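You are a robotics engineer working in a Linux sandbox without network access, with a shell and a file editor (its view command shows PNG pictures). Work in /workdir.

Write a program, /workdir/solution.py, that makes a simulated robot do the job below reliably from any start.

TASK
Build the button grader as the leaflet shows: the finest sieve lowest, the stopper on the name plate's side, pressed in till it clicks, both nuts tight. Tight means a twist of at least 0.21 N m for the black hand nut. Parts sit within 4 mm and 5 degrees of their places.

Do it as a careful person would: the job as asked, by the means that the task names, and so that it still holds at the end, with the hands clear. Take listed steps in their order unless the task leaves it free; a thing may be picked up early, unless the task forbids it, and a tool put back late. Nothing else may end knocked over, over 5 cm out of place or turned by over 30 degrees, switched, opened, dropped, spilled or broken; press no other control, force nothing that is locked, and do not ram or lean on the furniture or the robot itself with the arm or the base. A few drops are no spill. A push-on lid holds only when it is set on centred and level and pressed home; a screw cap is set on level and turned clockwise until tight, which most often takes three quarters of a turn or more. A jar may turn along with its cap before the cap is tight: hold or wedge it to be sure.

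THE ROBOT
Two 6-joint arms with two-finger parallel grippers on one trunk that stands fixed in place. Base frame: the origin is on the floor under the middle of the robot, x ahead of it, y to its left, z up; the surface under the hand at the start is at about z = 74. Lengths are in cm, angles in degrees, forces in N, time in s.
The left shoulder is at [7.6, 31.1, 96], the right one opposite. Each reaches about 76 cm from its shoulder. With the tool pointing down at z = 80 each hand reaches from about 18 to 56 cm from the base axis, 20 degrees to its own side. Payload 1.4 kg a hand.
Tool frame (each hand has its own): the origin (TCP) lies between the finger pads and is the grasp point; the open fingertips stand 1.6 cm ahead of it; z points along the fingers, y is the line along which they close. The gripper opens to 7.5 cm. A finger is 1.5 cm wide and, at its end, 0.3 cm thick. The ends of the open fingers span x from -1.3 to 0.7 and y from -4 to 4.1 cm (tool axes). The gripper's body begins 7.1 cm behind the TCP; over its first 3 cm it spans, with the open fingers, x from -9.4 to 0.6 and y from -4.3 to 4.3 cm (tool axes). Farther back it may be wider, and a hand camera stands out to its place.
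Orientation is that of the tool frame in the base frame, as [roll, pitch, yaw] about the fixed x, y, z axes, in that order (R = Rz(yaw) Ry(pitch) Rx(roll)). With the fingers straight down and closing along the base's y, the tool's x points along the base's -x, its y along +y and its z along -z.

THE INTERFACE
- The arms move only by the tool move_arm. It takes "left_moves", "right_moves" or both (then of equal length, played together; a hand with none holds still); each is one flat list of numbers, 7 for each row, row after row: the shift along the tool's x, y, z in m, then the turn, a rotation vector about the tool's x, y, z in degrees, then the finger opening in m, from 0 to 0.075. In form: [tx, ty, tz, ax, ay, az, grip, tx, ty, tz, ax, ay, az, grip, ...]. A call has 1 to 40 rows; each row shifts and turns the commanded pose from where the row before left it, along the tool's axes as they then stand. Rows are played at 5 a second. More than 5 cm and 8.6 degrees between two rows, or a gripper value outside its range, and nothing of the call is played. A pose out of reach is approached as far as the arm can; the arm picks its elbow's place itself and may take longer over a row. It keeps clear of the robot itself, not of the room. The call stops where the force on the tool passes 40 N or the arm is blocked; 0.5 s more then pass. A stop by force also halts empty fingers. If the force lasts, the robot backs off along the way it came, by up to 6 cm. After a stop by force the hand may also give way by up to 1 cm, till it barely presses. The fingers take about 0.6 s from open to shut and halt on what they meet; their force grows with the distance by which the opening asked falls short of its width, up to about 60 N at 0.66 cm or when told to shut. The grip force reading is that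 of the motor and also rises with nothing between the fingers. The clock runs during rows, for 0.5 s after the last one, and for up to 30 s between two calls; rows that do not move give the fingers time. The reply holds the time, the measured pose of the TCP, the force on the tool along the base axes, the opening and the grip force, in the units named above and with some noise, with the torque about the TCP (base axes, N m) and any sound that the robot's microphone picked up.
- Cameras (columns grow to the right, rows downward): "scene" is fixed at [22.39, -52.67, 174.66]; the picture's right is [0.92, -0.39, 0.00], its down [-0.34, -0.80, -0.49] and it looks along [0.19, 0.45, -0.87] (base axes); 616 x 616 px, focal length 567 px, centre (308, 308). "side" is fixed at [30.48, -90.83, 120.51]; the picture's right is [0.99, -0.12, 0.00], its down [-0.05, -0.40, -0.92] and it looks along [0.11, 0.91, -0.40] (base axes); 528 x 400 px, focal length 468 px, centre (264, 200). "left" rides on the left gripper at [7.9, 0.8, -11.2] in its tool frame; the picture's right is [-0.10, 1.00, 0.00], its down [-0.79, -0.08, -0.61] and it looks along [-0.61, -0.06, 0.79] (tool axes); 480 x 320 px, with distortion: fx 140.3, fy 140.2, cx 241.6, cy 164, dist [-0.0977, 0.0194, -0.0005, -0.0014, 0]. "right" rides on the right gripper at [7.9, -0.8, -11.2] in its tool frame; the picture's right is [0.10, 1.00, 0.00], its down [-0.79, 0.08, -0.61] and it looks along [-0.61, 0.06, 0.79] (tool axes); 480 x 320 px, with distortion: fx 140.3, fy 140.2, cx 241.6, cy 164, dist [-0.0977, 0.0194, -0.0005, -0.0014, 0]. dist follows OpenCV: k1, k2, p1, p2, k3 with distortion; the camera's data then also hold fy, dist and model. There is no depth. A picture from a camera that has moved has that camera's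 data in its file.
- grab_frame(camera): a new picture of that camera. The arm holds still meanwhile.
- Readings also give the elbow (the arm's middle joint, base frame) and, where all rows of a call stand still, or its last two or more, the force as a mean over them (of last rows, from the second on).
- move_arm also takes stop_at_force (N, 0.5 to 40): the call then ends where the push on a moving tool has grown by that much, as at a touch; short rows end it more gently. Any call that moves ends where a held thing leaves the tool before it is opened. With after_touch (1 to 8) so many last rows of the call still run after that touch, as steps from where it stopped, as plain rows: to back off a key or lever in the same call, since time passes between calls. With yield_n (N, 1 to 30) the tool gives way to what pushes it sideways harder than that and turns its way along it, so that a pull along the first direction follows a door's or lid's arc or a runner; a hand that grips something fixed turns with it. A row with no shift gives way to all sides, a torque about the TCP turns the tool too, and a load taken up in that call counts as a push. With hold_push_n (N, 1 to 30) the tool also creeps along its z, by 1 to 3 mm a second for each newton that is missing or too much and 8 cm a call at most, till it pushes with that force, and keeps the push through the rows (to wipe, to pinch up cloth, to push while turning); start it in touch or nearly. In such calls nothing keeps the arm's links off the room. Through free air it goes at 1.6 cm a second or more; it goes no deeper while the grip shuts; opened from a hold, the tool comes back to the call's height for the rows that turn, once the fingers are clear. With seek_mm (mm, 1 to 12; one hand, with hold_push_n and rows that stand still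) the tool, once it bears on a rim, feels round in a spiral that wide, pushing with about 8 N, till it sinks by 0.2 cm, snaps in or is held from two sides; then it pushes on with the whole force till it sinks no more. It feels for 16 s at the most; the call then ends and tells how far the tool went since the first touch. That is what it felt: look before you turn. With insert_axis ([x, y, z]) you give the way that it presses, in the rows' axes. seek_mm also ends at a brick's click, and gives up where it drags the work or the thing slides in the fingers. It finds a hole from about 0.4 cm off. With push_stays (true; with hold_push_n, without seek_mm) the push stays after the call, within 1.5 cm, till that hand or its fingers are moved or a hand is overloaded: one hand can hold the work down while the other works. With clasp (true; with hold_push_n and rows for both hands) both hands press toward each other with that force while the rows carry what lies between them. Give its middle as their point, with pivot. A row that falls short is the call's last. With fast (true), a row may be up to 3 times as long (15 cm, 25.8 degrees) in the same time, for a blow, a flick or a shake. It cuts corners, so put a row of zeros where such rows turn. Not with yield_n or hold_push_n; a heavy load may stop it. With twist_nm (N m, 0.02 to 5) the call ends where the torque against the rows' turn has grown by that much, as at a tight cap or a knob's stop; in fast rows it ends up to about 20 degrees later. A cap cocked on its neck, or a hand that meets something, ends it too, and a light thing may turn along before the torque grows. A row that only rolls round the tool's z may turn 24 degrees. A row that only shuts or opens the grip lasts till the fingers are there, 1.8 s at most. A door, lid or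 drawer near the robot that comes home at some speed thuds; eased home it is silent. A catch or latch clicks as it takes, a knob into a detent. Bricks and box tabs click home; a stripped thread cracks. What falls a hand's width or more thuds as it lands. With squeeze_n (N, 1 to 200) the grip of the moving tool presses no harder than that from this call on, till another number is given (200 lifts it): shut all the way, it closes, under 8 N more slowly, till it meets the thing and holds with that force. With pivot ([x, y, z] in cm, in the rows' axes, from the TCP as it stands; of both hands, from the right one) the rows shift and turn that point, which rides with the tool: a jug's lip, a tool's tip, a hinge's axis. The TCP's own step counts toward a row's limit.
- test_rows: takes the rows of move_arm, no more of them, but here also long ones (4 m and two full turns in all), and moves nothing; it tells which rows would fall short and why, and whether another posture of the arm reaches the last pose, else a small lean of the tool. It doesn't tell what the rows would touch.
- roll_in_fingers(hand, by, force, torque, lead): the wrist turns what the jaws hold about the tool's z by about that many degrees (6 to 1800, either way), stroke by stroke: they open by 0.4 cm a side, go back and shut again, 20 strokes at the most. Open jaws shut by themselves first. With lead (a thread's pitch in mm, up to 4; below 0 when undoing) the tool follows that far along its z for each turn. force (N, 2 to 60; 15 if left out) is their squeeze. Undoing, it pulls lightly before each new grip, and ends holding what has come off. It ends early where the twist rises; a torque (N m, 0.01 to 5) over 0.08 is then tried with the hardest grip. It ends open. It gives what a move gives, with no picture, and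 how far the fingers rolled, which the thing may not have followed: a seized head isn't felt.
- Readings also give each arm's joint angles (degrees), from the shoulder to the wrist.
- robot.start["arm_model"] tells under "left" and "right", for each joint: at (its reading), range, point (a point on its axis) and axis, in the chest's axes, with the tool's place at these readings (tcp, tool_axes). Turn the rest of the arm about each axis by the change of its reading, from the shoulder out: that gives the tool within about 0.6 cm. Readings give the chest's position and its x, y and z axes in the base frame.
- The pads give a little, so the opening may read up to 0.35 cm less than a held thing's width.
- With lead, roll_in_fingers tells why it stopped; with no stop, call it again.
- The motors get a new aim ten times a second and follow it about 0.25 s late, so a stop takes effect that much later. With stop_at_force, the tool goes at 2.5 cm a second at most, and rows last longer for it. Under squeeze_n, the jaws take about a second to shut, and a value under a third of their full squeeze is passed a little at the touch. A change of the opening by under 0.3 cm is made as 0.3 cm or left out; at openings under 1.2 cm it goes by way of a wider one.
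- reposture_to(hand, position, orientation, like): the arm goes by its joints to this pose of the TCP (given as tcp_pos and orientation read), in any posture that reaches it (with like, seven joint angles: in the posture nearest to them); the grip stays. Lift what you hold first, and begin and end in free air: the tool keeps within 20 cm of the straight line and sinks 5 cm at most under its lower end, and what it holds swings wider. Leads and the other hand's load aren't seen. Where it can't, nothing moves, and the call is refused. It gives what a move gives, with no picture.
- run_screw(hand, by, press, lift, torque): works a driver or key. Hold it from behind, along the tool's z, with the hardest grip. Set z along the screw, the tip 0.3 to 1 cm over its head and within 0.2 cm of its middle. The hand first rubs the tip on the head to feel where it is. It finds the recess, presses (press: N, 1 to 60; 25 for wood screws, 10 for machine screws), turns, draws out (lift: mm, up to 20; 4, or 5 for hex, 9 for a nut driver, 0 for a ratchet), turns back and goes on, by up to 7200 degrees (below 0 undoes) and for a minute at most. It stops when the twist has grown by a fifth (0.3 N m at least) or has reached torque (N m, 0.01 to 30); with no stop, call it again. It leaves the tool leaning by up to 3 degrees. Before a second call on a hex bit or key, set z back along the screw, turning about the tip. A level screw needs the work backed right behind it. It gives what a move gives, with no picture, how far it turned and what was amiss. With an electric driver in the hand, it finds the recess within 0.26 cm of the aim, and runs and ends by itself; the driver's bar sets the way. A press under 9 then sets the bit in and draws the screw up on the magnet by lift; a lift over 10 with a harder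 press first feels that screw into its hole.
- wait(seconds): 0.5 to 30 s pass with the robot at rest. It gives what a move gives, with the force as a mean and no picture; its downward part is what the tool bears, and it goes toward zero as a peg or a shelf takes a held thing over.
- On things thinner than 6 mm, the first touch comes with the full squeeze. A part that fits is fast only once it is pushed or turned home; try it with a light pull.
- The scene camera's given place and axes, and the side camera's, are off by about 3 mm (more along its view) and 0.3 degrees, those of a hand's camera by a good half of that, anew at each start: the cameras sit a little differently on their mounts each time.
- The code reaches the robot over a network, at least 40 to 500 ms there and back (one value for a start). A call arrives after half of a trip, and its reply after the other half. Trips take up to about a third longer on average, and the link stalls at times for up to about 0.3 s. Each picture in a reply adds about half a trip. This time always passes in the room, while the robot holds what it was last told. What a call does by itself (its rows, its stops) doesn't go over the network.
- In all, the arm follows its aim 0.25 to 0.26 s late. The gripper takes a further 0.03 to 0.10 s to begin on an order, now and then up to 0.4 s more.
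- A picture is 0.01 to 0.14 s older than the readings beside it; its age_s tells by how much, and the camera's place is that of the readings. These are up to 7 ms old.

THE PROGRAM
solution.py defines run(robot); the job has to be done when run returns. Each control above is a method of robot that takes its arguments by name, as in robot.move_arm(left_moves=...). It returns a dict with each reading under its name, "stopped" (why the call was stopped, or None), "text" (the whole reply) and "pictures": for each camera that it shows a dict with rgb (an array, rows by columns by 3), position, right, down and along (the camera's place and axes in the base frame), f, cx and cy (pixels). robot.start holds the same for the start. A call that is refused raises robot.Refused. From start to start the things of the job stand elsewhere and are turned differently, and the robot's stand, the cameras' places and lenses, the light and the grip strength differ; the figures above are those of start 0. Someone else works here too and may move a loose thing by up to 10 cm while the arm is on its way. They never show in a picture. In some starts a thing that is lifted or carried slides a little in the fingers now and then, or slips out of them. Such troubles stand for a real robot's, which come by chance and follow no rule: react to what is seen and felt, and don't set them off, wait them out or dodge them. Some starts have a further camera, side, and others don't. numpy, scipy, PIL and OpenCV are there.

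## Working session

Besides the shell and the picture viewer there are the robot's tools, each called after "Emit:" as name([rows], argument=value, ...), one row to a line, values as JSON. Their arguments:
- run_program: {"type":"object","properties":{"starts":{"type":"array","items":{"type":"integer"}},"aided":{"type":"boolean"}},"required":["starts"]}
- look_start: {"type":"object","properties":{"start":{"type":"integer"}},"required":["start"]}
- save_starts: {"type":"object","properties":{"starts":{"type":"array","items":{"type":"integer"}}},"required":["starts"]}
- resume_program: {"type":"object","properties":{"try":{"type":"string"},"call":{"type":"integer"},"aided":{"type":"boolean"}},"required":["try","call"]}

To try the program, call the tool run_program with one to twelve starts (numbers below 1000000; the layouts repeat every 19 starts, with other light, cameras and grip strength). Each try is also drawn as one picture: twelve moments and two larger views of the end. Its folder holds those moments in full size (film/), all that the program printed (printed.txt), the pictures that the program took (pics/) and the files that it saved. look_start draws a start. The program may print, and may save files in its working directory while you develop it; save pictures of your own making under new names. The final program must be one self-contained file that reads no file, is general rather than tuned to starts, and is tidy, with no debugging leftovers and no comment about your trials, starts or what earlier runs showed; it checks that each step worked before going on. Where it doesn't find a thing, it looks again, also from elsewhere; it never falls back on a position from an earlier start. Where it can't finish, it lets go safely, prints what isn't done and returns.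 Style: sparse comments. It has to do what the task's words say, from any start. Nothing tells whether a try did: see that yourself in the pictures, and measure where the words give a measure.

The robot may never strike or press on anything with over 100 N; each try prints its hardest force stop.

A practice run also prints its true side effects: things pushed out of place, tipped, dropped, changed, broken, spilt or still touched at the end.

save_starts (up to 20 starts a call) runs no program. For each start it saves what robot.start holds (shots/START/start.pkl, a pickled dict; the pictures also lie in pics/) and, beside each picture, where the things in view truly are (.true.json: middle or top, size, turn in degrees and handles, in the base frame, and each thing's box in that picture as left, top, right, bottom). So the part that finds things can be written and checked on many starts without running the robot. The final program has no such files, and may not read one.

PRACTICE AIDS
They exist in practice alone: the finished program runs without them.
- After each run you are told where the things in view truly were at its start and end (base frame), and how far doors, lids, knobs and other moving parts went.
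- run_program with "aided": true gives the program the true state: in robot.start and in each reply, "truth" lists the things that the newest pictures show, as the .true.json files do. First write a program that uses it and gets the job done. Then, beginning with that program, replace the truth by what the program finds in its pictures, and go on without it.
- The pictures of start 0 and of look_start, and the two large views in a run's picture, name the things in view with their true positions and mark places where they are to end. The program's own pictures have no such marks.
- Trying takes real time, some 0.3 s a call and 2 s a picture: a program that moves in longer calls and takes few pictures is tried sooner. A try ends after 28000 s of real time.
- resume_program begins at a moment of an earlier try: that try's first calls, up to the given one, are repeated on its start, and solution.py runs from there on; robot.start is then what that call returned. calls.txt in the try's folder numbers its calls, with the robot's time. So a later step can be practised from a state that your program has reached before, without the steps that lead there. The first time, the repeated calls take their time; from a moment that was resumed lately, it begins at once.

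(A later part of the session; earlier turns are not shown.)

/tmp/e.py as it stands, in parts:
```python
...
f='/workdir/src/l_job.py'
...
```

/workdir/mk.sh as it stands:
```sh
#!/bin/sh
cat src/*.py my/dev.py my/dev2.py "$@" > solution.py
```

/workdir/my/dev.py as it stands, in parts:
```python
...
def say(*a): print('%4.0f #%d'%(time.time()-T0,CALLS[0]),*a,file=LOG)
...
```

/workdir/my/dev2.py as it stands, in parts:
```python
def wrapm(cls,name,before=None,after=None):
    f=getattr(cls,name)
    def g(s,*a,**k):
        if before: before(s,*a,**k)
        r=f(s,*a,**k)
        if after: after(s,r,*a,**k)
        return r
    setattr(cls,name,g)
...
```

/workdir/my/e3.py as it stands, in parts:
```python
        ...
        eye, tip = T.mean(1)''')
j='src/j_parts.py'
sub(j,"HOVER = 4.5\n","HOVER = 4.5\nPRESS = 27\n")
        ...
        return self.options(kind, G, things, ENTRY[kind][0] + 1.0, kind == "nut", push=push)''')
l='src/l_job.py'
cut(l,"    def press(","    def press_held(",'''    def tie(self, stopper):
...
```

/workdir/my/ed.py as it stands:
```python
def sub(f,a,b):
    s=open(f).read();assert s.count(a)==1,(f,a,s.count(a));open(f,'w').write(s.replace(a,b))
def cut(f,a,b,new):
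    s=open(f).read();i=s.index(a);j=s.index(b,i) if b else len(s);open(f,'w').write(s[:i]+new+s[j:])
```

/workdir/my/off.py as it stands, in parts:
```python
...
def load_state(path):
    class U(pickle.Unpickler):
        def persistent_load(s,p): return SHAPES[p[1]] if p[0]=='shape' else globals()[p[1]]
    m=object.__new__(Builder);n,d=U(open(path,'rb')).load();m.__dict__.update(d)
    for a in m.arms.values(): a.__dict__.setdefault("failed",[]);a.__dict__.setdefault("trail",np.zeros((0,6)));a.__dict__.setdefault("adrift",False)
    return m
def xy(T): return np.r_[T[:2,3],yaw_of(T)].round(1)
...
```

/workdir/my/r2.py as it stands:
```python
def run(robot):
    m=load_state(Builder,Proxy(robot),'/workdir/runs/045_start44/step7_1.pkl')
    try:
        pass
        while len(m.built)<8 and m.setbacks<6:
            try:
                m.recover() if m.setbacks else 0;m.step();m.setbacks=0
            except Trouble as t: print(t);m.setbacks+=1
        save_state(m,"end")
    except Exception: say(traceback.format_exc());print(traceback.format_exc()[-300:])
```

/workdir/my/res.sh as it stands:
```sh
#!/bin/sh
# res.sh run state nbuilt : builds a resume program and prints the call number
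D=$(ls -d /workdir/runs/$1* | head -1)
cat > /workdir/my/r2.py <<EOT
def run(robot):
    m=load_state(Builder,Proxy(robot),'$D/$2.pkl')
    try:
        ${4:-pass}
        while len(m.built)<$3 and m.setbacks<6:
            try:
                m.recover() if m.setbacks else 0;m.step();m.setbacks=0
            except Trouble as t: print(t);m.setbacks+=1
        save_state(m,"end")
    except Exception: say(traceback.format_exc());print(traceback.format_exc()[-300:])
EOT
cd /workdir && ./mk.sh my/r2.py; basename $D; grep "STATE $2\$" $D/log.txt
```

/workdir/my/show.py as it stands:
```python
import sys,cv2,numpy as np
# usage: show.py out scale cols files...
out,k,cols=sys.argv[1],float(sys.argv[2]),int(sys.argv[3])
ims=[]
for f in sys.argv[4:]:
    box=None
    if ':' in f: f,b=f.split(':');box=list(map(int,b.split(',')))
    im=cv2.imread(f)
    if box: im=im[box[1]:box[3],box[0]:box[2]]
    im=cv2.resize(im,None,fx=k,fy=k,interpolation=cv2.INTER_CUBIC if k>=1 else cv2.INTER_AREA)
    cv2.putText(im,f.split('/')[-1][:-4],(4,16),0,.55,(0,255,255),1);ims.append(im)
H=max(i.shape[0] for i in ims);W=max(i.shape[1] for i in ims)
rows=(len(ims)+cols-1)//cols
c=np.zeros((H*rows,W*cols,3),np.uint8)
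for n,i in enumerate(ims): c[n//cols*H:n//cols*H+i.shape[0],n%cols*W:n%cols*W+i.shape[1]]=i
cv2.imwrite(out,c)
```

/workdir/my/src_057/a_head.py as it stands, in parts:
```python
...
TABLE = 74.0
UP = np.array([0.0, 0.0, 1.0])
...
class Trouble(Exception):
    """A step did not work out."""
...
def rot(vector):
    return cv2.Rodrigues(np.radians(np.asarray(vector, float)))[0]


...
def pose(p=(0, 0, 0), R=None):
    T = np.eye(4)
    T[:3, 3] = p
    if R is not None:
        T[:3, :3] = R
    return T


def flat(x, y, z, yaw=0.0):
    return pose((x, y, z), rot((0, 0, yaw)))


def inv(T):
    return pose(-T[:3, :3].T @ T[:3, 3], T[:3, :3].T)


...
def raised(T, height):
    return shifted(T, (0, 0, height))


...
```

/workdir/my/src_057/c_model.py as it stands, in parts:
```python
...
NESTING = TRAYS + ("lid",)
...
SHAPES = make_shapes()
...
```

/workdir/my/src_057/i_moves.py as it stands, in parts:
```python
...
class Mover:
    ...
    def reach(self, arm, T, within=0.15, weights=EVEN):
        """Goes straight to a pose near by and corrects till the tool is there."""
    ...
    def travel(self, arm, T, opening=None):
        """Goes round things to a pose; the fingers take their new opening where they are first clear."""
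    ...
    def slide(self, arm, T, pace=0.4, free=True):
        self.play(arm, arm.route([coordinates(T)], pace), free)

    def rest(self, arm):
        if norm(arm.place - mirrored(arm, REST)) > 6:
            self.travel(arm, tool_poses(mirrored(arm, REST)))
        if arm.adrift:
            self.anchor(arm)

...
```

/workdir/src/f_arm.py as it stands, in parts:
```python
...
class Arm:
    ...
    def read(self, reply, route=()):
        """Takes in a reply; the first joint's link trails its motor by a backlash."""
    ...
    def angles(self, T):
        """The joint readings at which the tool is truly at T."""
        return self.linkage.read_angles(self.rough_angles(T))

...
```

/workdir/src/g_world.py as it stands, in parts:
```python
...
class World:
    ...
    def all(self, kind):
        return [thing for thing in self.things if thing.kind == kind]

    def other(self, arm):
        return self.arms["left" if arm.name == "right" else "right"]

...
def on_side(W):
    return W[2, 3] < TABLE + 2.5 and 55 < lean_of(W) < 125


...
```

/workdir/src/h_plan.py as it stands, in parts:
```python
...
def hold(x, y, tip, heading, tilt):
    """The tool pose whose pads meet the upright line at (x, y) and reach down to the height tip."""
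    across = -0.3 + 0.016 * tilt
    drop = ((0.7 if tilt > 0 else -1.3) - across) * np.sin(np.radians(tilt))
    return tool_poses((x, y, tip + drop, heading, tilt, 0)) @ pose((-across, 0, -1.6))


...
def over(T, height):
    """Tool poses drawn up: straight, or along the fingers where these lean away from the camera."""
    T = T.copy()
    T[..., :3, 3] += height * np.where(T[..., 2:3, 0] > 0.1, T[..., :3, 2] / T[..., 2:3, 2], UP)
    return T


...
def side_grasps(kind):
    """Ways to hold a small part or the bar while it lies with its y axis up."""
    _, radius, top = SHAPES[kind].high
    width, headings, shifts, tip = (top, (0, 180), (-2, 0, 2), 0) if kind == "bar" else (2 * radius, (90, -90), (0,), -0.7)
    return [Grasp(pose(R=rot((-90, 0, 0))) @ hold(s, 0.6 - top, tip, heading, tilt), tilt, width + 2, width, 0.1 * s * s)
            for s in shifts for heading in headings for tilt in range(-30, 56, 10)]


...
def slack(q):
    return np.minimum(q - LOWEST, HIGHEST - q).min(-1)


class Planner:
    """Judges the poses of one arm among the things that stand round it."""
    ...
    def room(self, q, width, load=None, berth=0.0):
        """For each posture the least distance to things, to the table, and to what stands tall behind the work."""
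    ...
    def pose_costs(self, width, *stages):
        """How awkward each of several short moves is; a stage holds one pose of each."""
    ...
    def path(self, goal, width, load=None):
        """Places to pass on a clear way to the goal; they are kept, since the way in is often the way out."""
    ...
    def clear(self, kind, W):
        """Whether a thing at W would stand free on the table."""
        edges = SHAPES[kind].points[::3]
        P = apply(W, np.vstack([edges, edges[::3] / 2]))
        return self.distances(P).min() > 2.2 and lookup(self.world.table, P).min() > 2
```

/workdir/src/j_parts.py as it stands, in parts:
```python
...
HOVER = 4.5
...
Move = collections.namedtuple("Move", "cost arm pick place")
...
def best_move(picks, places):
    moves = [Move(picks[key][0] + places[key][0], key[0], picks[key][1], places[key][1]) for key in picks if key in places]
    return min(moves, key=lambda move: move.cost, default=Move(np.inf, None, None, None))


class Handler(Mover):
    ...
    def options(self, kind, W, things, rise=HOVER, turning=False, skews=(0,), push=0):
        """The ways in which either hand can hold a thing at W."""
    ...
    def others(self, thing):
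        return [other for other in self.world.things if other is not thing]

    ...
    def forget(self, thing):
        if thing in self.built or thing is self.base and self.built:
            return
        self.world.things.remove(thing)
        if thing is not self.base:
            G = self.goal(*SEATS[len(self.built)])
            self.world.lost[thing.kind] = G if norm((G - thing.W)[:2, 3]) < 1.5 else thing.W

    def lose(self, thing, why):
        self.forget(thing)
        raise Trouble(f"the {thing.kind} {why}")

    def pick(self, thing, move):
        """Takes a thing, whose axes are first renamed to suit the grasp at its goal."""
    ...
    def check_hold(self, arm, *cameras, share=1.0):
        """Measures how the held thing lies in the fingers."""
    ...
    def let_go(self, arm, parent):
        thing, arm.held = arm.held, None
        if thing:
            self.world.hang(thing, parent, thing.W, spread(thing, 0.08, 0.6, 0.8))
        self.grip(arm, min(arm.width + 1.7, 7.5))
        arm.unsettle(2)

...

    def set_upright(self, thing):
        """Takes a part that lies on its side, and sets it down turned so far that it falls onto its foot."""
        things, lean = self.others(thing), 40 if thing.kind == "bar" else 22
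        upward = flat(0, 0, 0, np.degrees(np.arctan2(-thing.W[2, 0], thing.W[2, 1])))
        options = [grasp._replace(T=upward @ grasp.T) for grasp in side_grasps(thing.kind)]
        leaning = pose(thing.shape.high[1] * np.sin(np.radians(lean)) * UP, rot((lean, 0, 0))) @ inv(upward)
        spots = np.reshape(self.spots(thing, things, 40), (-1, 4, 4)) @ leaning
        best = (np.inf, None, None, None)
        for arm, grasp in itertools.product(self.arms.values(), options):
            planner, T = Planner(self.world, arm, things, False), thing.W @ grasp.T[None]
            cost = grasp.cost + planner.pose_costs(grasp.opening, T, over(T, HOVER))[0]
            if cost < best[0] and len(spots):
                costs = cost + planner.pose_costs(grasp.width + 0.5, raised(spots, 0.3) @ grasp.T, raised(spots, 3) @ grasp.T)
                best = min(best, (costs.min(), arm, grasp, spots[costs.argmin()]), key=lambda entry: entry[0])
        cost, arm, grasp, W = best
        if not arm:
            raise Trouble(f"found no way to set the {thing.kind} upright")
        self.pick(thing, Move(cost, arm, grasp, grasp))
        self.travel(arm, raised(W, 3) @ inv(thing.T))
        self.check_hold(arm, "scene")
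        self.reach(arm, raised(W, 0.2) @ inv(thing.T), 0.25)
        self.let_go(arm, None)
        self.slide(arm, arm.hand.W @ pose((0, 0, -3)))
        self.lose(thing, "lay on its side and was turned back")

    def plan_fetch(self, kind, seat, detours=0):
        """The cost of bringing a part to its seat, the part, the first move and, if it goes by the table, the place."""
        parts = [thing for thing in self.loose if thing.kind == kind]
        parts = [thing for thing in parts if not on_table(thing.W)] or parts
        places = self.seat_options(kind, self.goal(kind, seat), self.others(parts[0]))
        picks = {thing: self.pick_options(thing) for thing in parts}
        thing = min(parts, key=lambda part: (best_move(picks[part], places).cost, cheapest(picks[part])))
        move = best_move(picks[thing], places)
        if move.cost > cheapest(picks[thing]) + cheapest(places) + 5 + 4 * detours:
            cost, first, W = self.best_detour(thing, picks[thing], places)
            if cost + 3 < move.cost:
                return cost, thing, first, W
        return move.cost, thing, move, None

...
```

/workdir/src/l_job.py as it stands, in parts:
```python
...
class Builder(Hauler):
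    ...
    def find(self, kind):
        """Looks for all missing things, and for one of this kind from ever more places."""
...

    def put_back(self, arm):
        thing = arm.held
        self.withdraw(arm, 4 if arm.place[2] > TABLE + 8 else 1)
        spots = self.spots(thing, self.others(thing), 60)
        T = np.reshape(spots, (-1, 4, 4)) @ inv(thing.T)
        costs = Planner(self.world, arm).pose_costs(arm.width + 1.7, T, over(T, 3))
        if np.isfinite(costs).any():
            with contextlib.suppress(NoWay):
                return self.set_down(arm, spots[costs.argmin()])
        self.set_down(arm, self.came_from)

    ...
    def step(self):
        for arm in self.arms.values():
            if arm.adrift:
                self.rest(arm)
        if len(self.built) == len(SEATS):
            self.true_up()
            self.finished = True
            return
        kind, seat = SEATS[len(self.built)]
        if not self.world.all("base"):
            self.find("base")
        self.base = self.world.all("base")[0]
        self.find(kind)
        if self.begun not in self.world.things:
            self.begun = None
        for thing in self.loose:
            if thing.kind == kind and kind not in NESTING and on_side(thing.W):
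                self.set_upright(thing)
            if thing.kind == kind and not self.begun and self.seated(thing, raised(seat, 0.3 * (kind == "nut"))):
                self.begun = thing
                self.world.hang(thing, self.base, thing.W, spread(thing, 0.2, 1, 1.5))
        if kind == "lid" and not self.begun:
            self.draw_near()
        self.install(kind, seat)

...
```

```bash
cd /workdir; export OMP_NUM_THREADS=1 OPENBLAS_NUM_THREADS=1; python3 - <<'E'
import sys; sys.path.insert(0,'my')
from ed import *
sub('src/l_job.py','''    def put_back(self, arm):''','''    def fallen(self, kind):
        return [thing for thing in self.loose if thing.kind == kind and kind not in NESTING and on_side(thing.W)]

    def look_closer(self, thing):
        """Finds a fallen part anew from close above, where its head can be told from its foot."""
        W = flat(*thing.W[:2, 3], TABLE + 3)
        steep = {(arm, tilt): entry for (arm, tilt), entry in self.options("stopper", W, self.others(thing)).items() if tilt <= 15}
        _, arm, _, grasp = best_move(steep, steep)
        if arm:
            self.rest(self.world.other(arm))
            self.travel(arm, W @ grasp.T, grasp.opening)
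            self.forget(thing)
            self.world.views.clear()
            self.find(thing.kind)

    def put_back(self, arm):''')
sub('src/l_job.py','''        if self.begun not in self.world.things:
            self.begun = None
        for thing in self.loose:
            if thing.kind == kind and kind not in NESTING and on_side(thing.W):
                self.set_upright(thing)
''','''        for thing in self.fallen(kind):
            self.look_closer(thing)
        for thing in self.fallen(kind):
            self.set_upright(thing)
        if self.begun not in self.world.things:
            self.begun = None
        for thing in self.loose:
''')
E
cat my/ed.py; cat >> my/dev2.py <<'E'
wrapm(World,'flat_fits',None,lambda s,r,k,*a:s.table is None or say('flat_fits',k,[(round(f.score,2),round(f.merit,2)) for f in r]))
_judge=World.judge
def judge(s,kind,W,views,still,free=False):
    r=_judge(s,kind,W,views,still,free)
    if free and SHAPES[kind].radius<3: say('    judge %.2f %.2f'%r[:2],r.thing.W[:3,3],'axis',r.thing.W[:3,2])
    return r
World.judge=judge
E
my/res.sh 045_start44 step7_1 8
```

```text
def sub(f,a,b):
    s=open(f).read();assert s.count(a)==1,(f,a,s.count(a));open(f,'w').write(s.replace(a,b))
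def cut(f,a,b,new):
    s=open(f).read();i=s.index(a);j=s.index(b,i) if b else len(s);open(f,'w').write(s[:i]+new+s[j:])
045_start44
1013 #491 STATE step7_1
```

Emit:
resume_program(try="045_start44", call=491, aided=true)

```text
start 44: the program ran to its end; ended at 1116 s after 39 calls; force stops 0; side effects: none; picture: runs/063_start44/film.png
truly, at the start (base frame, cm): grader base middle [60.4, 9.6, 86.4], turned 39.0 degrees; white catch pan middle [57.1, 53.2, 75.5], turned 156.0 degrees; red sieve middle [64.6, -16.1, 75.5], turned -109.0 degrees; yellow sieve middle [42.1, 33.9, 75.5], turned -82.0 degrees; green sieve middle [53.9, -37.1, 75.5], turned 13.0 degrees; blue sieve middle [40.3, 51.3, 75.5], turned -67.0 degrees; black sieve middle [46.8, -10.7, 75.5], turned -88.0 degrees; wooden lid middle [68.7, 36.5, 75.5], turned -161.0 degrees; cross bar middle [44.3, 11.4, 74.6], turned -90.0 degrees; rubber buffer middle [48.3, -22.4, 74.5], turned 13.0 degrees; rubber buffer middle [41.7, -41.8, 74.5], turned 48.0 degrees; orange stopper middle [36.8, 7.8, 75.1], turned -19.0 degrees; black hand nut middle [38.7, -30.5, 74.8], turned -170.0 degrees; black hand nut middle [37.8, -21.7, 74.8], turned 4.0 degrees
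truly, at the end (base frame, cm): 
found no way to set the stopper upright
found no way to set the stopper upright
found no way to set the stopper upright
found no way to set the stopper upright
found no way to set the stopper upright
```

```bash
cd /workdir; grep -v "reach" runs/063_start44/log.txt | cut -c1-220 | head -60; cd runs/063_start44; ls o04* o050*; python3 ../../my/show.py ../../my/a.png 1 1 $(ls o0*_left.jpg | sed -n 2p)
```

```text
   0 #491 STATE rec491
   0 #491 recover
   0 #491 STATE step7_1
   0 #491 == stopper
   4 #494 flat_fits stopper [(np.float64(0.97), np.float64(3.83)), (np.float64(0.42), np.float64(1.81)), (np.float64(1.03), np.float64(3.89)), (np.float64(0.46), np.float64(1.96)), (np.float64(-3.25), np.float64(-2.87))]
   5 #494     judge 0.42 2.48 [36.79 21.27 73.85] axis [-0.02 -0.03  1.  ]
   5 #494     judge 1.38 4.25 [36.59 22.29 75.7 ] axis [ 0.25 -0.96 -0.12]
   5 #494     judge 1.53 5.35 [36.13 22.04 75.54] axis [ 0.68 -0.74 -0.01]
   5 #494     judge 1.47 4.44 [36.   21.65 75.38] axis [ 0.89 -0.45  0.04]
   5 #494     judge 0.96 3.32 [35.24 20.8  76.4 ] axis [0.77 0.64 0.01]
   5 #494     judge 1.56 4.75 [37.21 19.98 75.48] axis [-0.24  0.97  0.1 ]
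   6 #494     judge 1.78 5.39 [37.89 20.19 75.42] axis [-0.7   0.7   0.11]
   6 #494     judge 1.46 4.48 [37.93 21.24 75.9 ] axis [-1.    0.03 -0.01]
   6 #494     judge 1.11 3.51 [37.3  22.32 75.89] axis [-0.62 -0.78  0.08]
   6 #494     judge 1.38 4.30 [36.62 22.24 75.64] axis [ 0.27 -0.95 -0.14]
   6 #494     judge 1.53 5.36 [36.13 22.04 75.54] axis [ 0.68 -0.74 -0.  ]
   7 #494     judge 1.47 4.45 [36.01 21.67 75.37] axis [ 0.89 -0.46  0.03]
   7 #494     judge 0.95 3.34 [35.25 20.8  76.4 ] axis [0.77 0.64 0.01]
   7 #494     judge 1.56 4.75 [37.17 20.01 75.55] axis [-0.23  0.97  0.1 ]
   7 #494     judge 1.78 5.40 [37.88 20.19 75.42] axis [-0.7   0.71  0.11]
   7 #494     judge 1.46 4.48 [37.93 21.23 75.9 ] axis [-1.    0.03 -0.02]
   7 #494     judge 1.11 3.61 [37.33 22.3  75.82] axis [-0.62 -0.78  0.1 ]
   8 #494     judge 1.78 5.38 [37.86 20.21 75.46] axis [-0.7   0.71  0.11]
   8 #494 free_fit stopper 1.8 [  37.9   20.2 -135.2] z 75.5 lean 84
   8 #494 search []
  14 #498 flat_fits stopper [(np.float64(1.4), np.float64(4.8)), (np.float64(1.42), np.float64(4.85)), (np.float64(0.54), np.float64(2.97))]
  14 #498     judge 1.36 4.73 [37.68 20.24 75.29] axis [-0.67  0.7   0.25]
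  14 #498     judge 1.33 4.65 [37.07 22.15 75.4 ] axis [-0.18 -0.96  0.21]
  14 #498     judge 1.66 5.31 [36.19 21.98 75.47] axis [ 0.68 -0.74 -0.  ]
  15 #498     judge 1.08 4.15 [35.86 21.   75.54] axis [ 1.    0.06 -0.02]
  15 #498     judge 1.21 4.43 [36.17 20.13 75.72] axis [ 0.68  0.73 -0.06]
  15 #498     judge 1.32 4.65 [37.07 19.92 75.64] axis [-0.04  0.98 -0.2 ]
  15 #498     judge 1.52 5.05 [37.96 20.42 75.1 ] axis [-0.79  0.59  0.18]
  15 #498     judge 1.26 4.52 [38.13 21.24 75.54] axis [-0.99 -0.1   0.  ]
  15 #498     judge 1.36 4.72 [37.72 21.89 75.59] axis [-0.66 -0.75  0.03]
  16 #498     judge 1.33 4.66 [37.13 22.13 75.41] axis [-0.2  -0.96  0.19]
  16 #498     judge 1.67 5.33 [36.18 21.98 75.47] axis [ 0.68 -0.73 -0.  ]
  16 #498     judge 1.07 4.14 [35.86 20.99 75.55] axis [ 1.    0.07 -0.03]
  16 #498     judge 1.13 4.27 [36.08 20.26 75.58] axis [ 0.77  0.64 -0.01]
  16 #498     judge 1.34 4.68 [37.06 19.92 75.65] axis [-0.04  0.98 -0.21]
  16 #498     judge 1.51 5.02 [37.96 20.42 75.11] axis [-0.79  0.59  0.18]
  17 #498     judge 1.29 4.57 [38.14 21.26 75.51] axis [-1.  -0.1 -0. ]
  17 #498     judge 1.32 4.64 [37.73 21.82 75.6 ] axis [-0.68 -0.73  0.04]
  17 #498     judge 1.68 5.35 [36.19 21.98 75.48] axis [ 0.67 -0.74 -0.01]
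  17 #498 free_fit stopper 1.7 [36.2 22.  42.4] z 75.5 lean 90
  17 #498 search []
  17 #498 set_upright stopper [36.19 21.98 75.48 85.79 33.3  33.11]
  17 #498 TROUBLE found no way to set the stopper upright
  17 #498 STATE rec498
  17 #498 recover
  20 #501 STATE step7_2
  20 #501 == stopper
  24 #505 flat_fits stopper []
  25 #505     judge 1.08 4.57 [36.28 22.03 75.42] axis [ 0.66 -0.75 -0.04]
  25 #505     judge 1.08 4.57 [36.29 22.04 75.44] axis [ 0.65 -0.76 -0.05]
  25 #505 free_fit stopper 1.1 [36.3 22.  40.8] z 75.4 lean 93
  25 #505 search ['stopper']
  27 #507 flat_fits stopper [(np.float64(0.7), np.float64(3.55))]
  28 #507     judge 1.24 4.79 [36.25 22.01 75.41] axis [ 0.67 -0.74 -0.03]
  28 #507     judge 0.90 3.31 [36.97 22.41 75.51] axis [-0.06 -0.99  0.11]
o0494_left.jpg
o0494_right.jpg
o0494_scene.jpg
o0498_left.jpg
o0498_right.jpg
o0498_scene.jpg
o0500_left.jpg
o0505_left.jpg
o0505_right.jpg
o0505_scene.jpg
o0507_left.jpg
o0509_left.jpg
```

View /workdir/my/a.png

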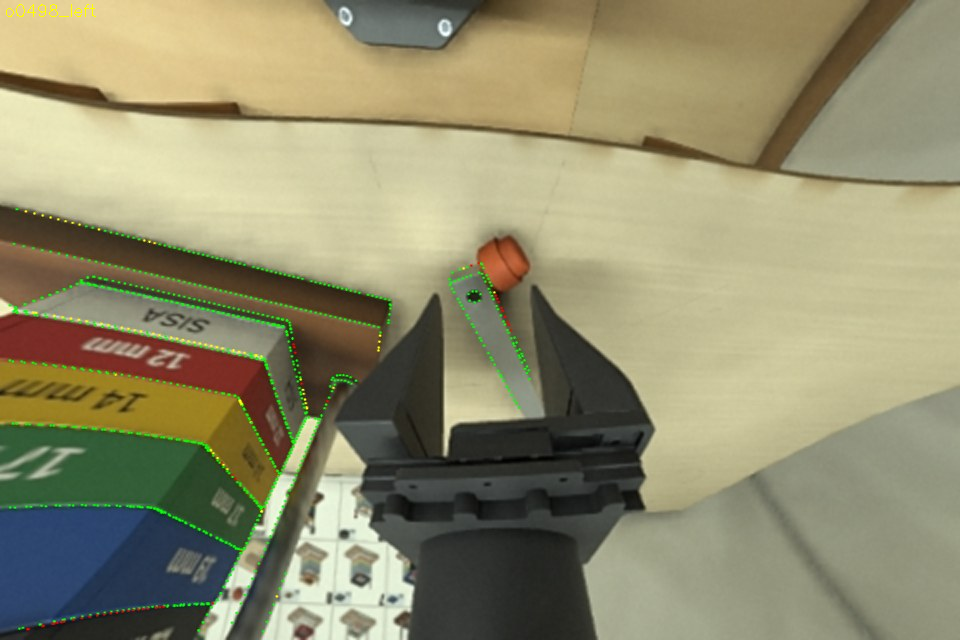

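```bash
cd /workdir; export OMP_NUM_THREADS=1 OPENBLAS_NUM_THREADS=1; cat > my/z1.py <<'E'
exec(open('/workdir/my/off.py').read())
m=load_state('/workdir/runs/063_start44/rec498.pkl')
thing=m.world.all('stopper')[0];things=m.others(thing);lean=22
print(thing.W, xy(m.world.all('bar')[0].W), xy(m.base.W))
upward = flat(0, 0, 0, np.degrees(np.arctan2(-thing.W[2, 0], thing.W[2, 1])))
leaning = pose(thing.shape.high[1] * np.sin(np.radians(lean)) * UP, rot((lean, 0, 0))) @ inv(upward)
spots = np.reshape(m.spots(thing, things, 40), (-1, 4, 4)) @ leaning
for arm in m.arms.values():
  planner=Planner(m.world, arm, things, False)
  for off,tip in ((0.6,-0.7),(1.1,-0.7),(1.1,-0.4)):
   for h in (90,-90):
    out=[]
    for tilt in range(-30,56,10):
        G=upward@pose(R=rot((-90, 0, 0))) @ hold(0, off - 2.02, tip, h, tilt)
        T=thing.W@G[None]
        c=planner.pose_costs(4.96,T,over(T,HOVER))[0]
        q=arm.angles(T);gap=planner.room(q,4.96)[0][0]
        c2=planner.pose_costs(3.5,raised(spots,.3)@G,raised(spots,3)@G).min()
        out.append('%d: %.0f(s%.0f g%.1f)/%.0f'%(tilt,c,slack(q)[0],gap,c2))
    print(arm.name,off,tip,h,' '.join(out))
E
python3 my/z1.py
```

```text
[[ 0.74  0.    0.67 36.19]
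 [ 0.67 -0.   -0.74 21.98]
 [-0.    1.   -0.01 75.48]
 [ 0.    0.    0.    1.  ]] [48.1 23.6 25.9] [45.2  0.9 76.1]
left 0.6 -0.7 90 -30: inf(s-21 g1.1)/inf -20: inf(s-22 g1.0)/inf -10: inf(s-25 g1.0)/inf 0: inf(s-28 g1.1)/inf 10: inf(s-31 g1.2)/2 20: inf(s-34 g0.1)/1 30: inf(s-38 g-1.2)/1 40: inf(s-42 g-2.0)/1 50: inf(s-46 g-3.5)/0
left 0.6 -0.7 -90 -30: inf(s2 g-4.1)/0 -20: inf(s17 g-2.7)/0 -10: inf(s30 g-0.8)/inf 0: 3(s44 g0.6)/inf 10: 2(s51 g0.8)/inf 20: 2(s41 g0.8)/inf 30: 2(s32 g1.0)/inf 40: 1(s23 g1.2)/inf 50: 1(s16 g1.5)/inf
left 1.1 -0.7 90 -30: inf(s-20 g1.5)/inf -20: inf(s-22 g1.4)/inf -10: inf(s-24 g1.5)/inf 0: inf(s-27 g1.5)/inf 10: inf(s-30 g1.7)/2 20: inf(s-34 g0.5)/1 30: inf(s-38 g-0.8)/1 40: inf(s-42 g-1.5)/1 50: inf(s-46 g-3.4)/0
left 1.1 -0.7 -90 -30: inf(s3 g-4.2)/0 -20: inf(s18 g-2.4)/0 -10: inf(s31 g-0.5)/inf 0: 2(s45 g0.7)/inf 10: 0(s50 g1.2)/inf 20: 1(s40 g1.3)/inf 30: 2(s31 g1.4)/inf 40: 1(s22 g1.6)/inf 50: 1(s15 g1.8)/inf
left 1.1 -0.4 90 -30: inf(s-20 g1.6)/inf -20: inf(s-22 g1.5)/inf -10: inf(s-24 g1.5)/inf 0: inf(s-27 g1.6)/inf 10: inf(s-30 g1.7)/2 20: inf(s-34 g0.5)/1 30: inf(s-38 g-0.8)/1 40: inf(s-42 g-1.5)/1 50: inf(s-46 g-3.3)/0
left 1.1 -0.4 -90 -30: inf(s3 g-4.1)/0 -20: inf(s17 g-2.4)/0 -10: inf(s31 g-0.5)/inf 0: 1(s44 g0.9)/inf 10: 0(s50 g1.3)/inf 20: 1(s40 g1.4)/inf 30: 2(s31 g1.6)/inf 40: 1(s22 g1.8)/inf 50: 1(s15 g2.0)/inf
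right 0.6 -0.7 90 -30: inf(s-16 g3.5)/inf -20: inf(s-16 g3.1)/inf -10: inf(s-16 g1.2)/inf 0: inf(s-16 g-0.6)/inf 10: inf(s-16 g-1.6)/inf 20: inf(s-16 g-2.3)/inf 30: inf(s-16 g-2.3)/6 40: inf(s-16 g-2.1)/2 50: inf(s-16 g-2.1)/0
right 0.6 -0.7 -90 -30: inf(s-16 g-2.4)/0 -20: inf(s-16 g-1.2)/0 -10: inf(s-16 g0.5)/inf 0: inf(s-16 g1.1)/inf 10: inf(s-16 g1.9)/inf 20: inf(s-16 g2.8)/inf 30: inf(s-16 g3.8)/inf 40: inf(s-16 g3.0)/inf 50: inf(s-18 g2.6)/inf
right 1.1 -0.7 90 -30: inf(s-16 g3.2)/inf -20: inf(s-16 g3.5)/inf -10: inf(s-16 g1.6)/inf 0: inf(s-16 g-0.2)/inf 10: inf(s-16 g-1.2)/inf 20: inf(s-16 g-2.2)/inf 30: inf(s-16 g-2.1)/6 40: inf(s-16 g-2.0)/3 50: inf(s-16 g-2.1)/0
right 1.1 -0.7 -90 -30: inf(s-16 g-2.1)/0 -20: inf(s-16 g-0.9)/0 -10: inf(s-16 g0.6)/inf 0: inf(s-16 g1.2)/inf 10: inf(s-16 g2.2)/inf 20: inf(s-16 g3.2)/inf 30: inf(s-16 g3.7)/inf 40: inf(s-16 g2.6)/inf 50: inf(s-18 g2.3)/inf
right 1.1 -0.4 90 -30: inf(s-16 g3.3)/inf -20: inf(s-16 g3.5)/inf -10: inf(s-16 g1.5)/inf 0: inf(s-16 g-0.2)/inf 10: inf(s-16 g-1.2)/inf 20: inf(s-16 g-2.2)/inf 30: inf(s-16 g-2.1)/5 40: inf(s-16 g-2.0)/3 50: inf(s-16 g-2.0)/0
right 1.1 -0.4 -90 -30: inf(s-16 g-2.1)/0 -20: inf(s-16 g-0.9)/0 -10: inf(s-16 g0.8)/inf 0: inf(s-16 g1.4)/inf 10: inf(s-16 g2.3)/inf 20: inf(s-16 g3.3)/inf 30: inf(s-16 g3.7)/inf 40: inf(s-16 g2.6)/inf 50: inf(s-18 g2.2)/inf
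```

```bash
cd /workdir; export OMP_NUM_THREADS=1 OPENBLAS_NUM_THREADS=1; python3 - <<'E'
import sys; sys.path.insert(0,'my')
from ed import *
cut('src/j_parts.py','    def set_upright(self, thing):','    def plan_fetch(','''    def plan_righting(self, thing):
        """The move that turns a fallen part so far that it drops onto its foot, or first lays it where that can be done."""
        things, steep = self.others(thing), 40 if thing.kind == "bar" else 22
        upward = flat(0, 0, 0, np.degrees(np.arctan2(-thing.W[2, 0], thing.W[2, 1])))
        spots = self.spots(thing, things, 40)
        places = [W @ pose(thing.shape.high[1] * np.sin(np.radians(lean)) * UP, rot((lean, 0, 0))) @ inv(upward)
                  for lean in (steep, 90) for W in spots]
        moves, costs = [], []
        for arm, grasp in itertools.product(self.arms.values(), side_grasps(thing.kind)):
            grasp = grasp._replace(T=upward @ grasp.T)
            T = np.array([thing.W] + places) @ grasp.T
            moves.append(Move(0, arm, grasp, grasp))
            costs.append(grasp.cost + Planner(self.world, arm, things, False).pose_costs(grasp.opening, T, over(T, HOVER)))
        picking, righting, laying = np.split(np.array(costs), (1, 1 + len(spots)), 1)
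        onward = 10 + (laying + righting.min(1, keepdims=True, initial=np.inf)).min(0)
        total = picking + np.c_[righting, laying + onward]
        if not np.isfinite(total).any():
            raise Trouble(f"found no way to set the {thing.kind} upright")
        move, place = np.unravel_index(total.argmin(), total.shape)
        return moves[move], places[place]

    def set_upright(self, thing):
        move, W = self.plan_righting(thing)
        arm = move.arm
        self.pick(thing, move)
        self.travel(arm, raised(W, 3) @ inv(thing.T))
        self.check_hold(arm, "scene")
        self.reach(arm, raised(W, 0.2) @ inv(thing.T), 0.25)
        self.let_go(arm, None)
        self.slide(arm, arm.hand.W @ pose((0, 0, -3)))
        self.lose(thing, "lay on its side and had to be turned")

''')
E
cat > my/z2.py <<'E'
exec(open('/workdir/my/off.py').read())
m=load_state('/workdir/runs/063_start44/rec498.pkl')
thing=m.world.all('stopper')[0]
t=time.time();mv,W=m.plan_righting(thing);print(time.time()-t,mv.arm.name,mv.pick.family,W)
E
python3 my/z2.py; my/res.sh 045_start44 step7_1 8
```

```text
0.34998631477355957 left 50 [[ 0.74  0.    0.67 36.04]
 [ 0.67  0.   -0.74 34.81]
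 [-0.    1.    0.   75.49]
 [ 0.    0.    0.    1.  ]]
045_start44
1013 #491 STATE step7_1
```

Emit:
resume_program(try="045_start44", call=491, aided=true)

```text
start 44: the program ran to its end; ended at 1416 s after 223 calls; force stops 0; side effects: none; picture: runs/064_start44/film.png
truly, at the start (base frame, cm): grader base middle [60.4, 9.6, 86.4], turned 39.0 degrees; white catch pan middle [57.1, 53.2, 75.5], turned 156.0 degrees; red sieve middle [64.6, -16.1, 75.5], turned -109.0 degrees; yellow sieve middle [42.1, 33.9, 75.5], turned -82.0 degrees; green sieve middle [53.9, -37.1, 75.5], turned 13.0 degrees; blue sieve middle [40.3, 51.3, 75.5], turned -67.0 degrees; black sieve middle [46.8, -10.7, 75.5], turned -88.0 degrees; wooden lid middle [68.7, 36.5, 75.5], turned -161.0 degrees; cross bar middle [44.3, 11.4, 74.6], turned -90.0 degrees; rubber buffer middle [48.3, -22.4, 74.5], turned 13.0 degrees; rubber buffer middle [41.7, -41.8, 74.5], turned 48.0 degrees; orange stopper middle [36.8, 7.8, 75.1], turned -19.0 degrees; black hand nut middle [38.7, -30.5, 74.8], turned -170.0 degrees; black hand nut middle [37.8, -21.7, 74.8], turned 4.0 degrees
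truly, at the end (base frame, cm): 
the stopper lay on its side and had to be turned
the stopper lay on its side and had to be turned
the stopper would not go in
```

```bash
cd /workdir; grep -v "reach\|judge" runs/064_start44/log.txt | cut -c1-170 | awk 'NR<52 || /TROUBLE|pick|==|enter|let_go|TEXT|set_down|_fit/' | head -90
```

```text
   0 #491 STATE rec491
   0 #491 recover
   0 #491 STATE step7_1
   0 #491 == stopper
   4 #494 flat_fits stopper [(np.float64(0.97), np.float64(3.83)), (np.float64(0.42), np.float64(1.81)), (np.float64(1.03), np.float64(3.92)), (np.float64(0.46), np.float
   7 #494 free_fit stopper 1.8 [  37.9   20.2 -135.2] z 75.5 lean 84
   7 #494 search []
  12 #498 flat_fits stopper [(np.float64(1.4), np.float64(4.79)), (np.float64(1.44), np.float64(4.88)), (np.float64(0.55), np.float64(3.02))]
  15 #498 free_fit stopper 1.7 [36.2 22.  42.4] z 75.5 lean 91
  15 #498 search []
  15 #498 set_upright stopper [36.19 21.99 75.49 85.99 33.38 33.03]
  16 #498 pick stopper [36.2 22.  42.4] left 0.0 50
  20 #501   sight stopper [67. 57.] rel [ 18.37  13.81   1.56  87.43 -26.08 -26.08]   
  23 #504   sight stopper [60. 51.] rel [ 18.35  13.78   1.55  87.35 -26.19 -26.22]   
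  25 #509   width 2.69
  26 #510   sight stopper [24. 12.] rel [ 18.51  13.96   1.68  88.26 -26.67 -26.25]   
  28 #512   sight stopper [21. 14.] rel [ 18.52  13.64   5.85  87.75 -27.13 -25.99]  hand [ 0.08  0.18 -0.11  0.56  0.06 -0.77]
  31 #515   sight stopper [29. 27.] rel [ 30.43  16.87   4.4   87.62 -27.06 -26.38]  hand [ 0.07  0.13  0.2   0.8  -0.09 -0.77]
  32 #516 let_go
  33 #518 TROUBLE the stopper lay on its side and had to be turned
  33 #518 STATE rec518
  33 #518 recover
  36 #521 STATE step7_2
  36 #521 == stopper
  39 #524 flat_fits stopper [(np.float64(1.2), np.float64(4.11)), (np.float64(1.13), np.float64(3.94)), (np.float64(1.13), np.float64(3.66))]
  42 #524 free_fit stopper 1.9 [36.  34.5 43.5] z 75.5 lean 91
  42 #524 search []
  47 #528 flat_fits stopper [(np.float64(0.74), np.float64(3.44))]
  48 #528 free_fit stopper 1.6 [35.9 34.4 42.8] z 75.6 lean 90
  48 #528 search []
  48 #528 set_upright stopper [35.94 34.41 75.56 85.82 33.66 33.41]
  48 #528 pick stopper [35.9 34.4 42.8] left 0.0 -20
  52 #531   sight stopper [51. 44.] rel [ 30.32  17.08   1.67  87.44 -25.82 -25.8 ]   
  55 #534   sight stopper [64. 37.] rel [ 30.36  17.08   1.64  88.15 -25.97 -25.62]   
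  57 #539   width 2.69
  58 #540   sight stopper [55. 35.] rel [ 30.44  16.96   1.66  87.15 -26.28 -26.35]   
  60 #542   sight stopper [55. 39.] rel [ 29.65  15.9    5.54  86.99 -26.05 -26.15]  hand [ 0.08 -0.   -0.01 -1.08 -0.67 -0.16]
  66 #545   sight stopper [51. 37.] rel [44.03 17.35  3.63 22.13  6.95 36.07]  hand [ 0.07  0.    0.01 -0.84 -0.79 -0.15]
  67 #546 let_go
  69 #548 TROUBLE the stopper lay on its side and had to be turned
  69 #548 STATE rec548
  69 #548 recover
  71 #551 STATE step7_3
  71 #551 == stopper
  74 #554 flat_fits stopper [(np.float64(1.47), np.float64(5.02))]
  75 #554 free_fit stopper 1.5 [ 38.7  47.7 111.8] z 74.2 lean 3
  75 #554 search []
  75 #554 pick stopper [ 38.7  47.7 111.8] left 6.0 30
  78 #557   sight stopper [69. 65.] rel [43.88 17.46  0.07 -0.21 -2.3  35.68]   
  80 #559   sight stopper [48. 40.] rel [43.86 17.44  0.09 -0.52 -2.   35.67]   
  81 #562   width 2.69
  83 #565 enter
 176 #659 TROUBLE the stopper would not go in
 177 #660 set_down [48.9 30.2 71.8]
 185 #666 let_go
 189 #672 == stopper
 189 #672 pick stopper [48.8 30.2 71.7] left 5.7 30
 197 #684 enter
 214 #697 entered
 224 #707 TEXT heard: snap
 229 #710 let_go
```

```bash
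cd /workdir; awk '/#565 enter/,/#710/' runs/064_start44/log.txt | grep -v "reach\|judge" | cut -c1-150; cd runs/064_start44; ls o05[6-9]* o06[89]*| tr '\n' ' '
```

```text
  83 #565 enter
  90 #569   sight stopper [39. 29.] rel [-0.06 -2.65 20.77  0.33  0.22  0.08]  hand [ 0.03  0.03 -0.03 -0.03  0.54 -0.04]
  93 #572   sight stopper [24. 15.] rel [-0.17 -3.   20.26 -0.05  0.04 -0.44]  hand [ 0.03  0.03 -0.03 -0.3   0.6  -0.04]
  95 #574   sight stopper [21. 16.] rel [-0.3  -3.31 19.73 -0.08  0.3   0.82]  hand [ 0.04  0.02 -0.02 -0.42  0.6  -0.04]
  95 #574 wiggle
  99 #576   sight stopper [20. 16.] rel [-0.25 -3.36 19.72 -1.06  0.28 -0.09]  hand [ 0.04  0.02 -0.03 -0.51  0.61 -0.04]
 104 #584   sight stopper [34. 27.] rel [-0.22 -3.1  19.98  0.56 -0.15 -0.18]  hand [ 0.04  0.01 -0.04 -0.49  0.62 -0.04]
 109 #591   sight stopper [34. 26.] rel [-0.18 -3.1  19.99  0.57 -0.33 -0.52]  hand [ 0.04  0.   -0.05 -0.5   0.63 -0.04]
 111 #593   sight stopper [24. 16.] rel [-0.32 -3.33 19.89  0.14  0.04 -0.2 ]  hand [ 0.04  0.   -0.04 -0.56  0.65 -0.04]
 111 #593 wiggle
 115 #595   sight stopper [21. 16.] rel [-0.27 -3.48 19.69 -1.19  0.48 -0.02]  hand [ 0.04 -0.   -0.04 -0.53  0.69 -0.04]
 120 #603   sight stopper [35. 25.] rel [-0.11 -3.31 20.07 -0.88 -0.17 -0.92]  hand [ 0.04 -0.   -0.04 -0.54  0.69 -0.04]
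 122 #605   sight stopper [21. 17.] rel [-0.25 -3.49 19.7  -1.    0.31 -0.39]  hand [ 0.04 -0.   -0.04 -0.52  0.8  -0.04]
 122 #605 wiggle
 127 #607   sight stopper [20. 16.] rel [-0.23 -3.4  19.7  -0.86  0.27 -0.02]  hand [ 0.04 -0.   -0.04 -0.55  0.81 -0.04]
 132 #615   sight stopper [33. 24.] rel [-0.24 -2.75 20.22  0.97  0.27 -0.73]  hand [ 0.04 -0.01 -0.05 -0.48  0.86 -0.04]
 135 #618   sight stopper [33. 23.] rel [-0.18 -2.85 20.16  0.8   0.3   0.1 ]  hand [ 0.05 -0.02 -0.05 -0.41  0.86 -0.04]
 137 #620   sight stopper [21. 16.] rel [-0.09 -2.92 19.99  0.73  0.29  1.73]  hand [ 0.05 -0.02 -0.05 -0.45  0.75 -0.04]
 137 #620 wiggle
 141 #622   sight stopper [18. 13.] rel [-0.04 -2.91 19.56 -0.1  -0.12  0.19]  hand [ 0.05 -0.02 -0.05 -0.55  0.77 -0.04]
 146 #630   sight stopper [40. 31.] rel [-0.08 -3.29 20.42 -0.55 -0.09  1.44]  hand [ 0.05 -0.01 -0.05 -0.61  0.71 -0.04]
 151 #637   sight stopper [42. 34.] rel [-0.15 -3.41 20.44 -0.67 -0.03  1.6 ]  hand [ 0.05 -0.01 -0.06 -0.63  0.65 -0.04]
 156 #644   sight stopper [38. 26.] rel [-0.14 -3.45 20.08 -0.46 -0.55  0.64]  hand [ 0.05 -0.01 -0.06 -0.63  0.55 -0.04]
 158 #646   sight stopper [22. 18.] rel [-0.22 -3.54 19.7  -0.16 -0.43  1.12]  hand [ 0.05 -0.01 -0.05 -0.66  0.56 -0.04]
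 158 #646 wiggle
 163 #648   sight stopper [22. 18.] rel [-0.14 -3.64 19.7  -0.67  0.14  0.27]  hand [ 0.05 -0.01 -0.05 -0.67  0.63 -0.04]
 168 #654   sight stopper [30. 22.] rel [-0.   -2.62 19.99  0.34 -0.14  0.7 ]  hand [ 0.05 -0.01 -0.04 -0.68  0.54 -0.04]
 171 #656   sight stopper [18. 15.] rel [-0.09 -2.56 19.85  0.55  0.32  1.87]  hand [ 0.06 -0.01 -0.04 -0.68  0.45 -0.04]
 171 #656 wiggle
 175 #658   sight stopper [18. 15.] rel [-0.08 -2.56 19.67 -0.44 -0.02  0.01]  hand [ 0.06 -0.01 -0.05 -0.72  0.45 -0.04]
 176 #659 TROUBLE the stopper would not go in
 176 #659 STATE rec659
 176 #659 recover
 177 #660 WITHDRAW 4 [ 0.04  0.06  3.85 -0.28  2.86  0.47] slack 4.2
 177 #660 set_down [48.9 30.2 71.8]
 182 #663   sight stopper [34. 33.] rel [29.54  3.37  3.68 -0.59 -0.39 -3.82]  hand [ 0.05 -0.   -0.04 -0.68  0.37 -0.04]
 185 #666 let_go
 186 #669   sight stopper [44. 34.] rel [29.3   3.47  0.04  0.13 -0.01 -4.33]   
 189 #672 STATE step7_4
 189 #672 == stopper
 189 #672 pick stopper [48.8 30.2 71.7] left 5.7 30
 191 #674   sight stopper [40. 37.] rel [29.33  3.47  0.04  0.12 -0.04 15.67]   
 193 #677   sight stopper [48. 38.] rel [29.35  3.42  0.04  0.11 -0.04 15.67]   
 194 #681   width 2.69
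 195 #682   sight stopper [33. 25.] rel [29.42  3.31  0.05  0.11 -0.04 15.67]   
 197 #684   sight stopper [33. 29.] rel [29.37  3.61  3.64  0.18 -0.16 15.7 ]  hand [ 0.04  0.04 -0.02 -0.07  0.09  0.34]
 197 #684 enter
 204 #687   sight stopper [47. 36.] rel [ 0.38 -2.98 20.84 -0.49  0.01  0.08]  hand [ 0.05  0.09 -0.02 -0.73  0.    0.34]
 207 #693   sight stopper [27. 19.] rel [-0.14 -3.05 20.17  0.19  1.01 -1.05]  hand [ 0.05  0.09 -0.02 -0.98  0.22  0.34]
 209 #695   sight stopper [21. 16.] rel [-0.12 -3.04 19.6   0.57  0.79 -0.61]  hand [ 0.05  0.09 -0.01 -1.09  0.14  0.34]
 209 #695 wiggle
 214 #697   sight stopper [20. 14.] rel [-0.16 -2.9  19.29 -0.13  0.16  0.06]  hand [ 0.05  0.09 -0.01 -1.23  0.18  0.34]
 214 #697 entered
 214 #697 STATE in7
 216 #699   sight stopper [15. 12.] rel [-0.11 -2.96 19.02 -0.22 -0.05  0.15]  hand [ 0.06  0.08 -0.   -1.34  0.12  0.34]
 224 #707 TEXT heard: snap
 229 #710 STATE cen710
o0563_left.jpg o0565_left.jpg o0569_left.jpg o0569_scene.jpg o0572_left.jpg o0574_left.jpg o0576_left.jpg o0584_left.jpg o0584_scene.jpg o0591_left.jpg o0591_scene.jpg o0593_left.jpg o0595_left.jpg o0682_left.jpg o0684_left.jpg o0687_left.jpg o0687_scene.jpg o0693_left.jpg o0695_left.jpg o0697_left.jpg o0699_left.jpg 
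```

```bash
cd /workdir; head -5 runs/061_start148/log.txt | cut -c1-150; grep -n "STATE" runs/057_start148/log.txt | tail -14; grep -c . runs/061_start148/calls.txt
```

```text
   0 #412 STATE rec412
   0 #412 recover
   0 #412 STATE step8_1
   0 #412 == bar
  26 #415 free_fit bar 1.7 [  35.1   10.8 -132.9] z 75.1 lean 96
225: 662 #374 STATE in7
228: 679 #386 STATE cen386
233: 684 #390 STATE step8
247: 701 #406 STATE rec406
249: 706 #412 STATE step8_1
254: 756 #415 STATE rec415
256: 756 #415 STATE step8_2
259: 756 #415 STATE rec415
261: 756 #415 STATE step8_3
264: 756 #415 STATE rec415
266: 756 #415 STATE step8_4
269: 757 #415 STATE rec415
271: 757 #415 STATE step8_5
295: 757 #415 STATE rec415
470
```

```bash
cd /workdir; export OMP_NUM_THREADS=1 OPENBLAS_NUM_THREADS=1; my/res.sh 057_start148 step8_1 9
```

```text
057_start148
 706 #412 STATE step8_1
```

Emit:
resume_program(try="057_start148", call=412, aided=true)

```text
start 148: the program ran to its end; ended at 1039 s after 67 calls; force stops 0; side effects: none; picture: runs/065_start148/film.png
truly, at the start (base frame, cm): grader base middle [53.1, 8.4, 86.4], turned -94.0 degrees; white catch pan middle [58.4, 49.7, 75.5], turned 86.0 degrees; red sieve middle [49.7, -13.7, 75.5], turned -64.0 degrees; yellow sieve middle [39.5, 31.3, 75.5], turned 9.0 degrees; green sieve middle [64.6, -34.5, 75.5], turned 77.0 degrees; blue sieve middle [41.7, 48.7, 75.5], turned 72.0 degrees; black sieve middle [33.5, -11.7, 75.5], turned -82.0 degrees; wooden lid middle [57.5, 32.4, 75.5], turned -106.0 degrees; cross bar middle [35.5, 13.7, 74.6], turned -131.0 degrees; rubber buffer middle [63.7, -5.1, 74.5], turned 171.0 degrees; rubber buffer middle [34.9, -24.7, 74.5], turned -20.0 degrees; orange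 stopper middle [35.9, -37.7, 75.1], turned -153.0 degrees; black hand nut middle [42.0, -42.3, 74.8], turned 101.0 degrees; black hand nut middle [51.0, -41.0, 74.8], turned 18.0 degrees
truly, at the end (base frame, cm): grader base middle [44.2, 3.7, 86.4], turned -110.0 degrees; white catch pan middle [44.3, 3.7, 78.8], turned -20.0 degrees; red sieve middle [44.4, 3.7, 81.3], turned -20.0 degrees; yellow sieve middle [44.3, 3.7, 83.8], turned -110.0 degrees; green sieve middle [44.2, 3.7, 86.3], turned 160.0 degrees; blue sieve middle [44.2, 3.7, 88.8], turned -20.0 degrees; black sieve middle [44.1, 3.7, 91.3], turned -110.0 degrees; wooden lid middle [44.0, 3.7, 93.8], turned -110.0 degrees; cross bar middle [34.9, 12.1, 75.1], turned -133.0 degrees; rubber buffer middle [63.7, -5.1, 74.5], turned 171.0 degrees; rubber buffer middle [34.9, -24.7, 74.5], turned -20.0 degrees; orange stopper middle [41.2, 4.7, 93.9], turned 177.0 degrees; black hand nut middle [42.0, -42.3, 74.8], turned 101.0 degrees; black hand nut middle [51.0, -41.0, 74.8], turned 18.0 degrees
the bar is not where it was
the bar is not where it was
the bar is not where it was
the bar is not where it was
the bar is not where it was
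```

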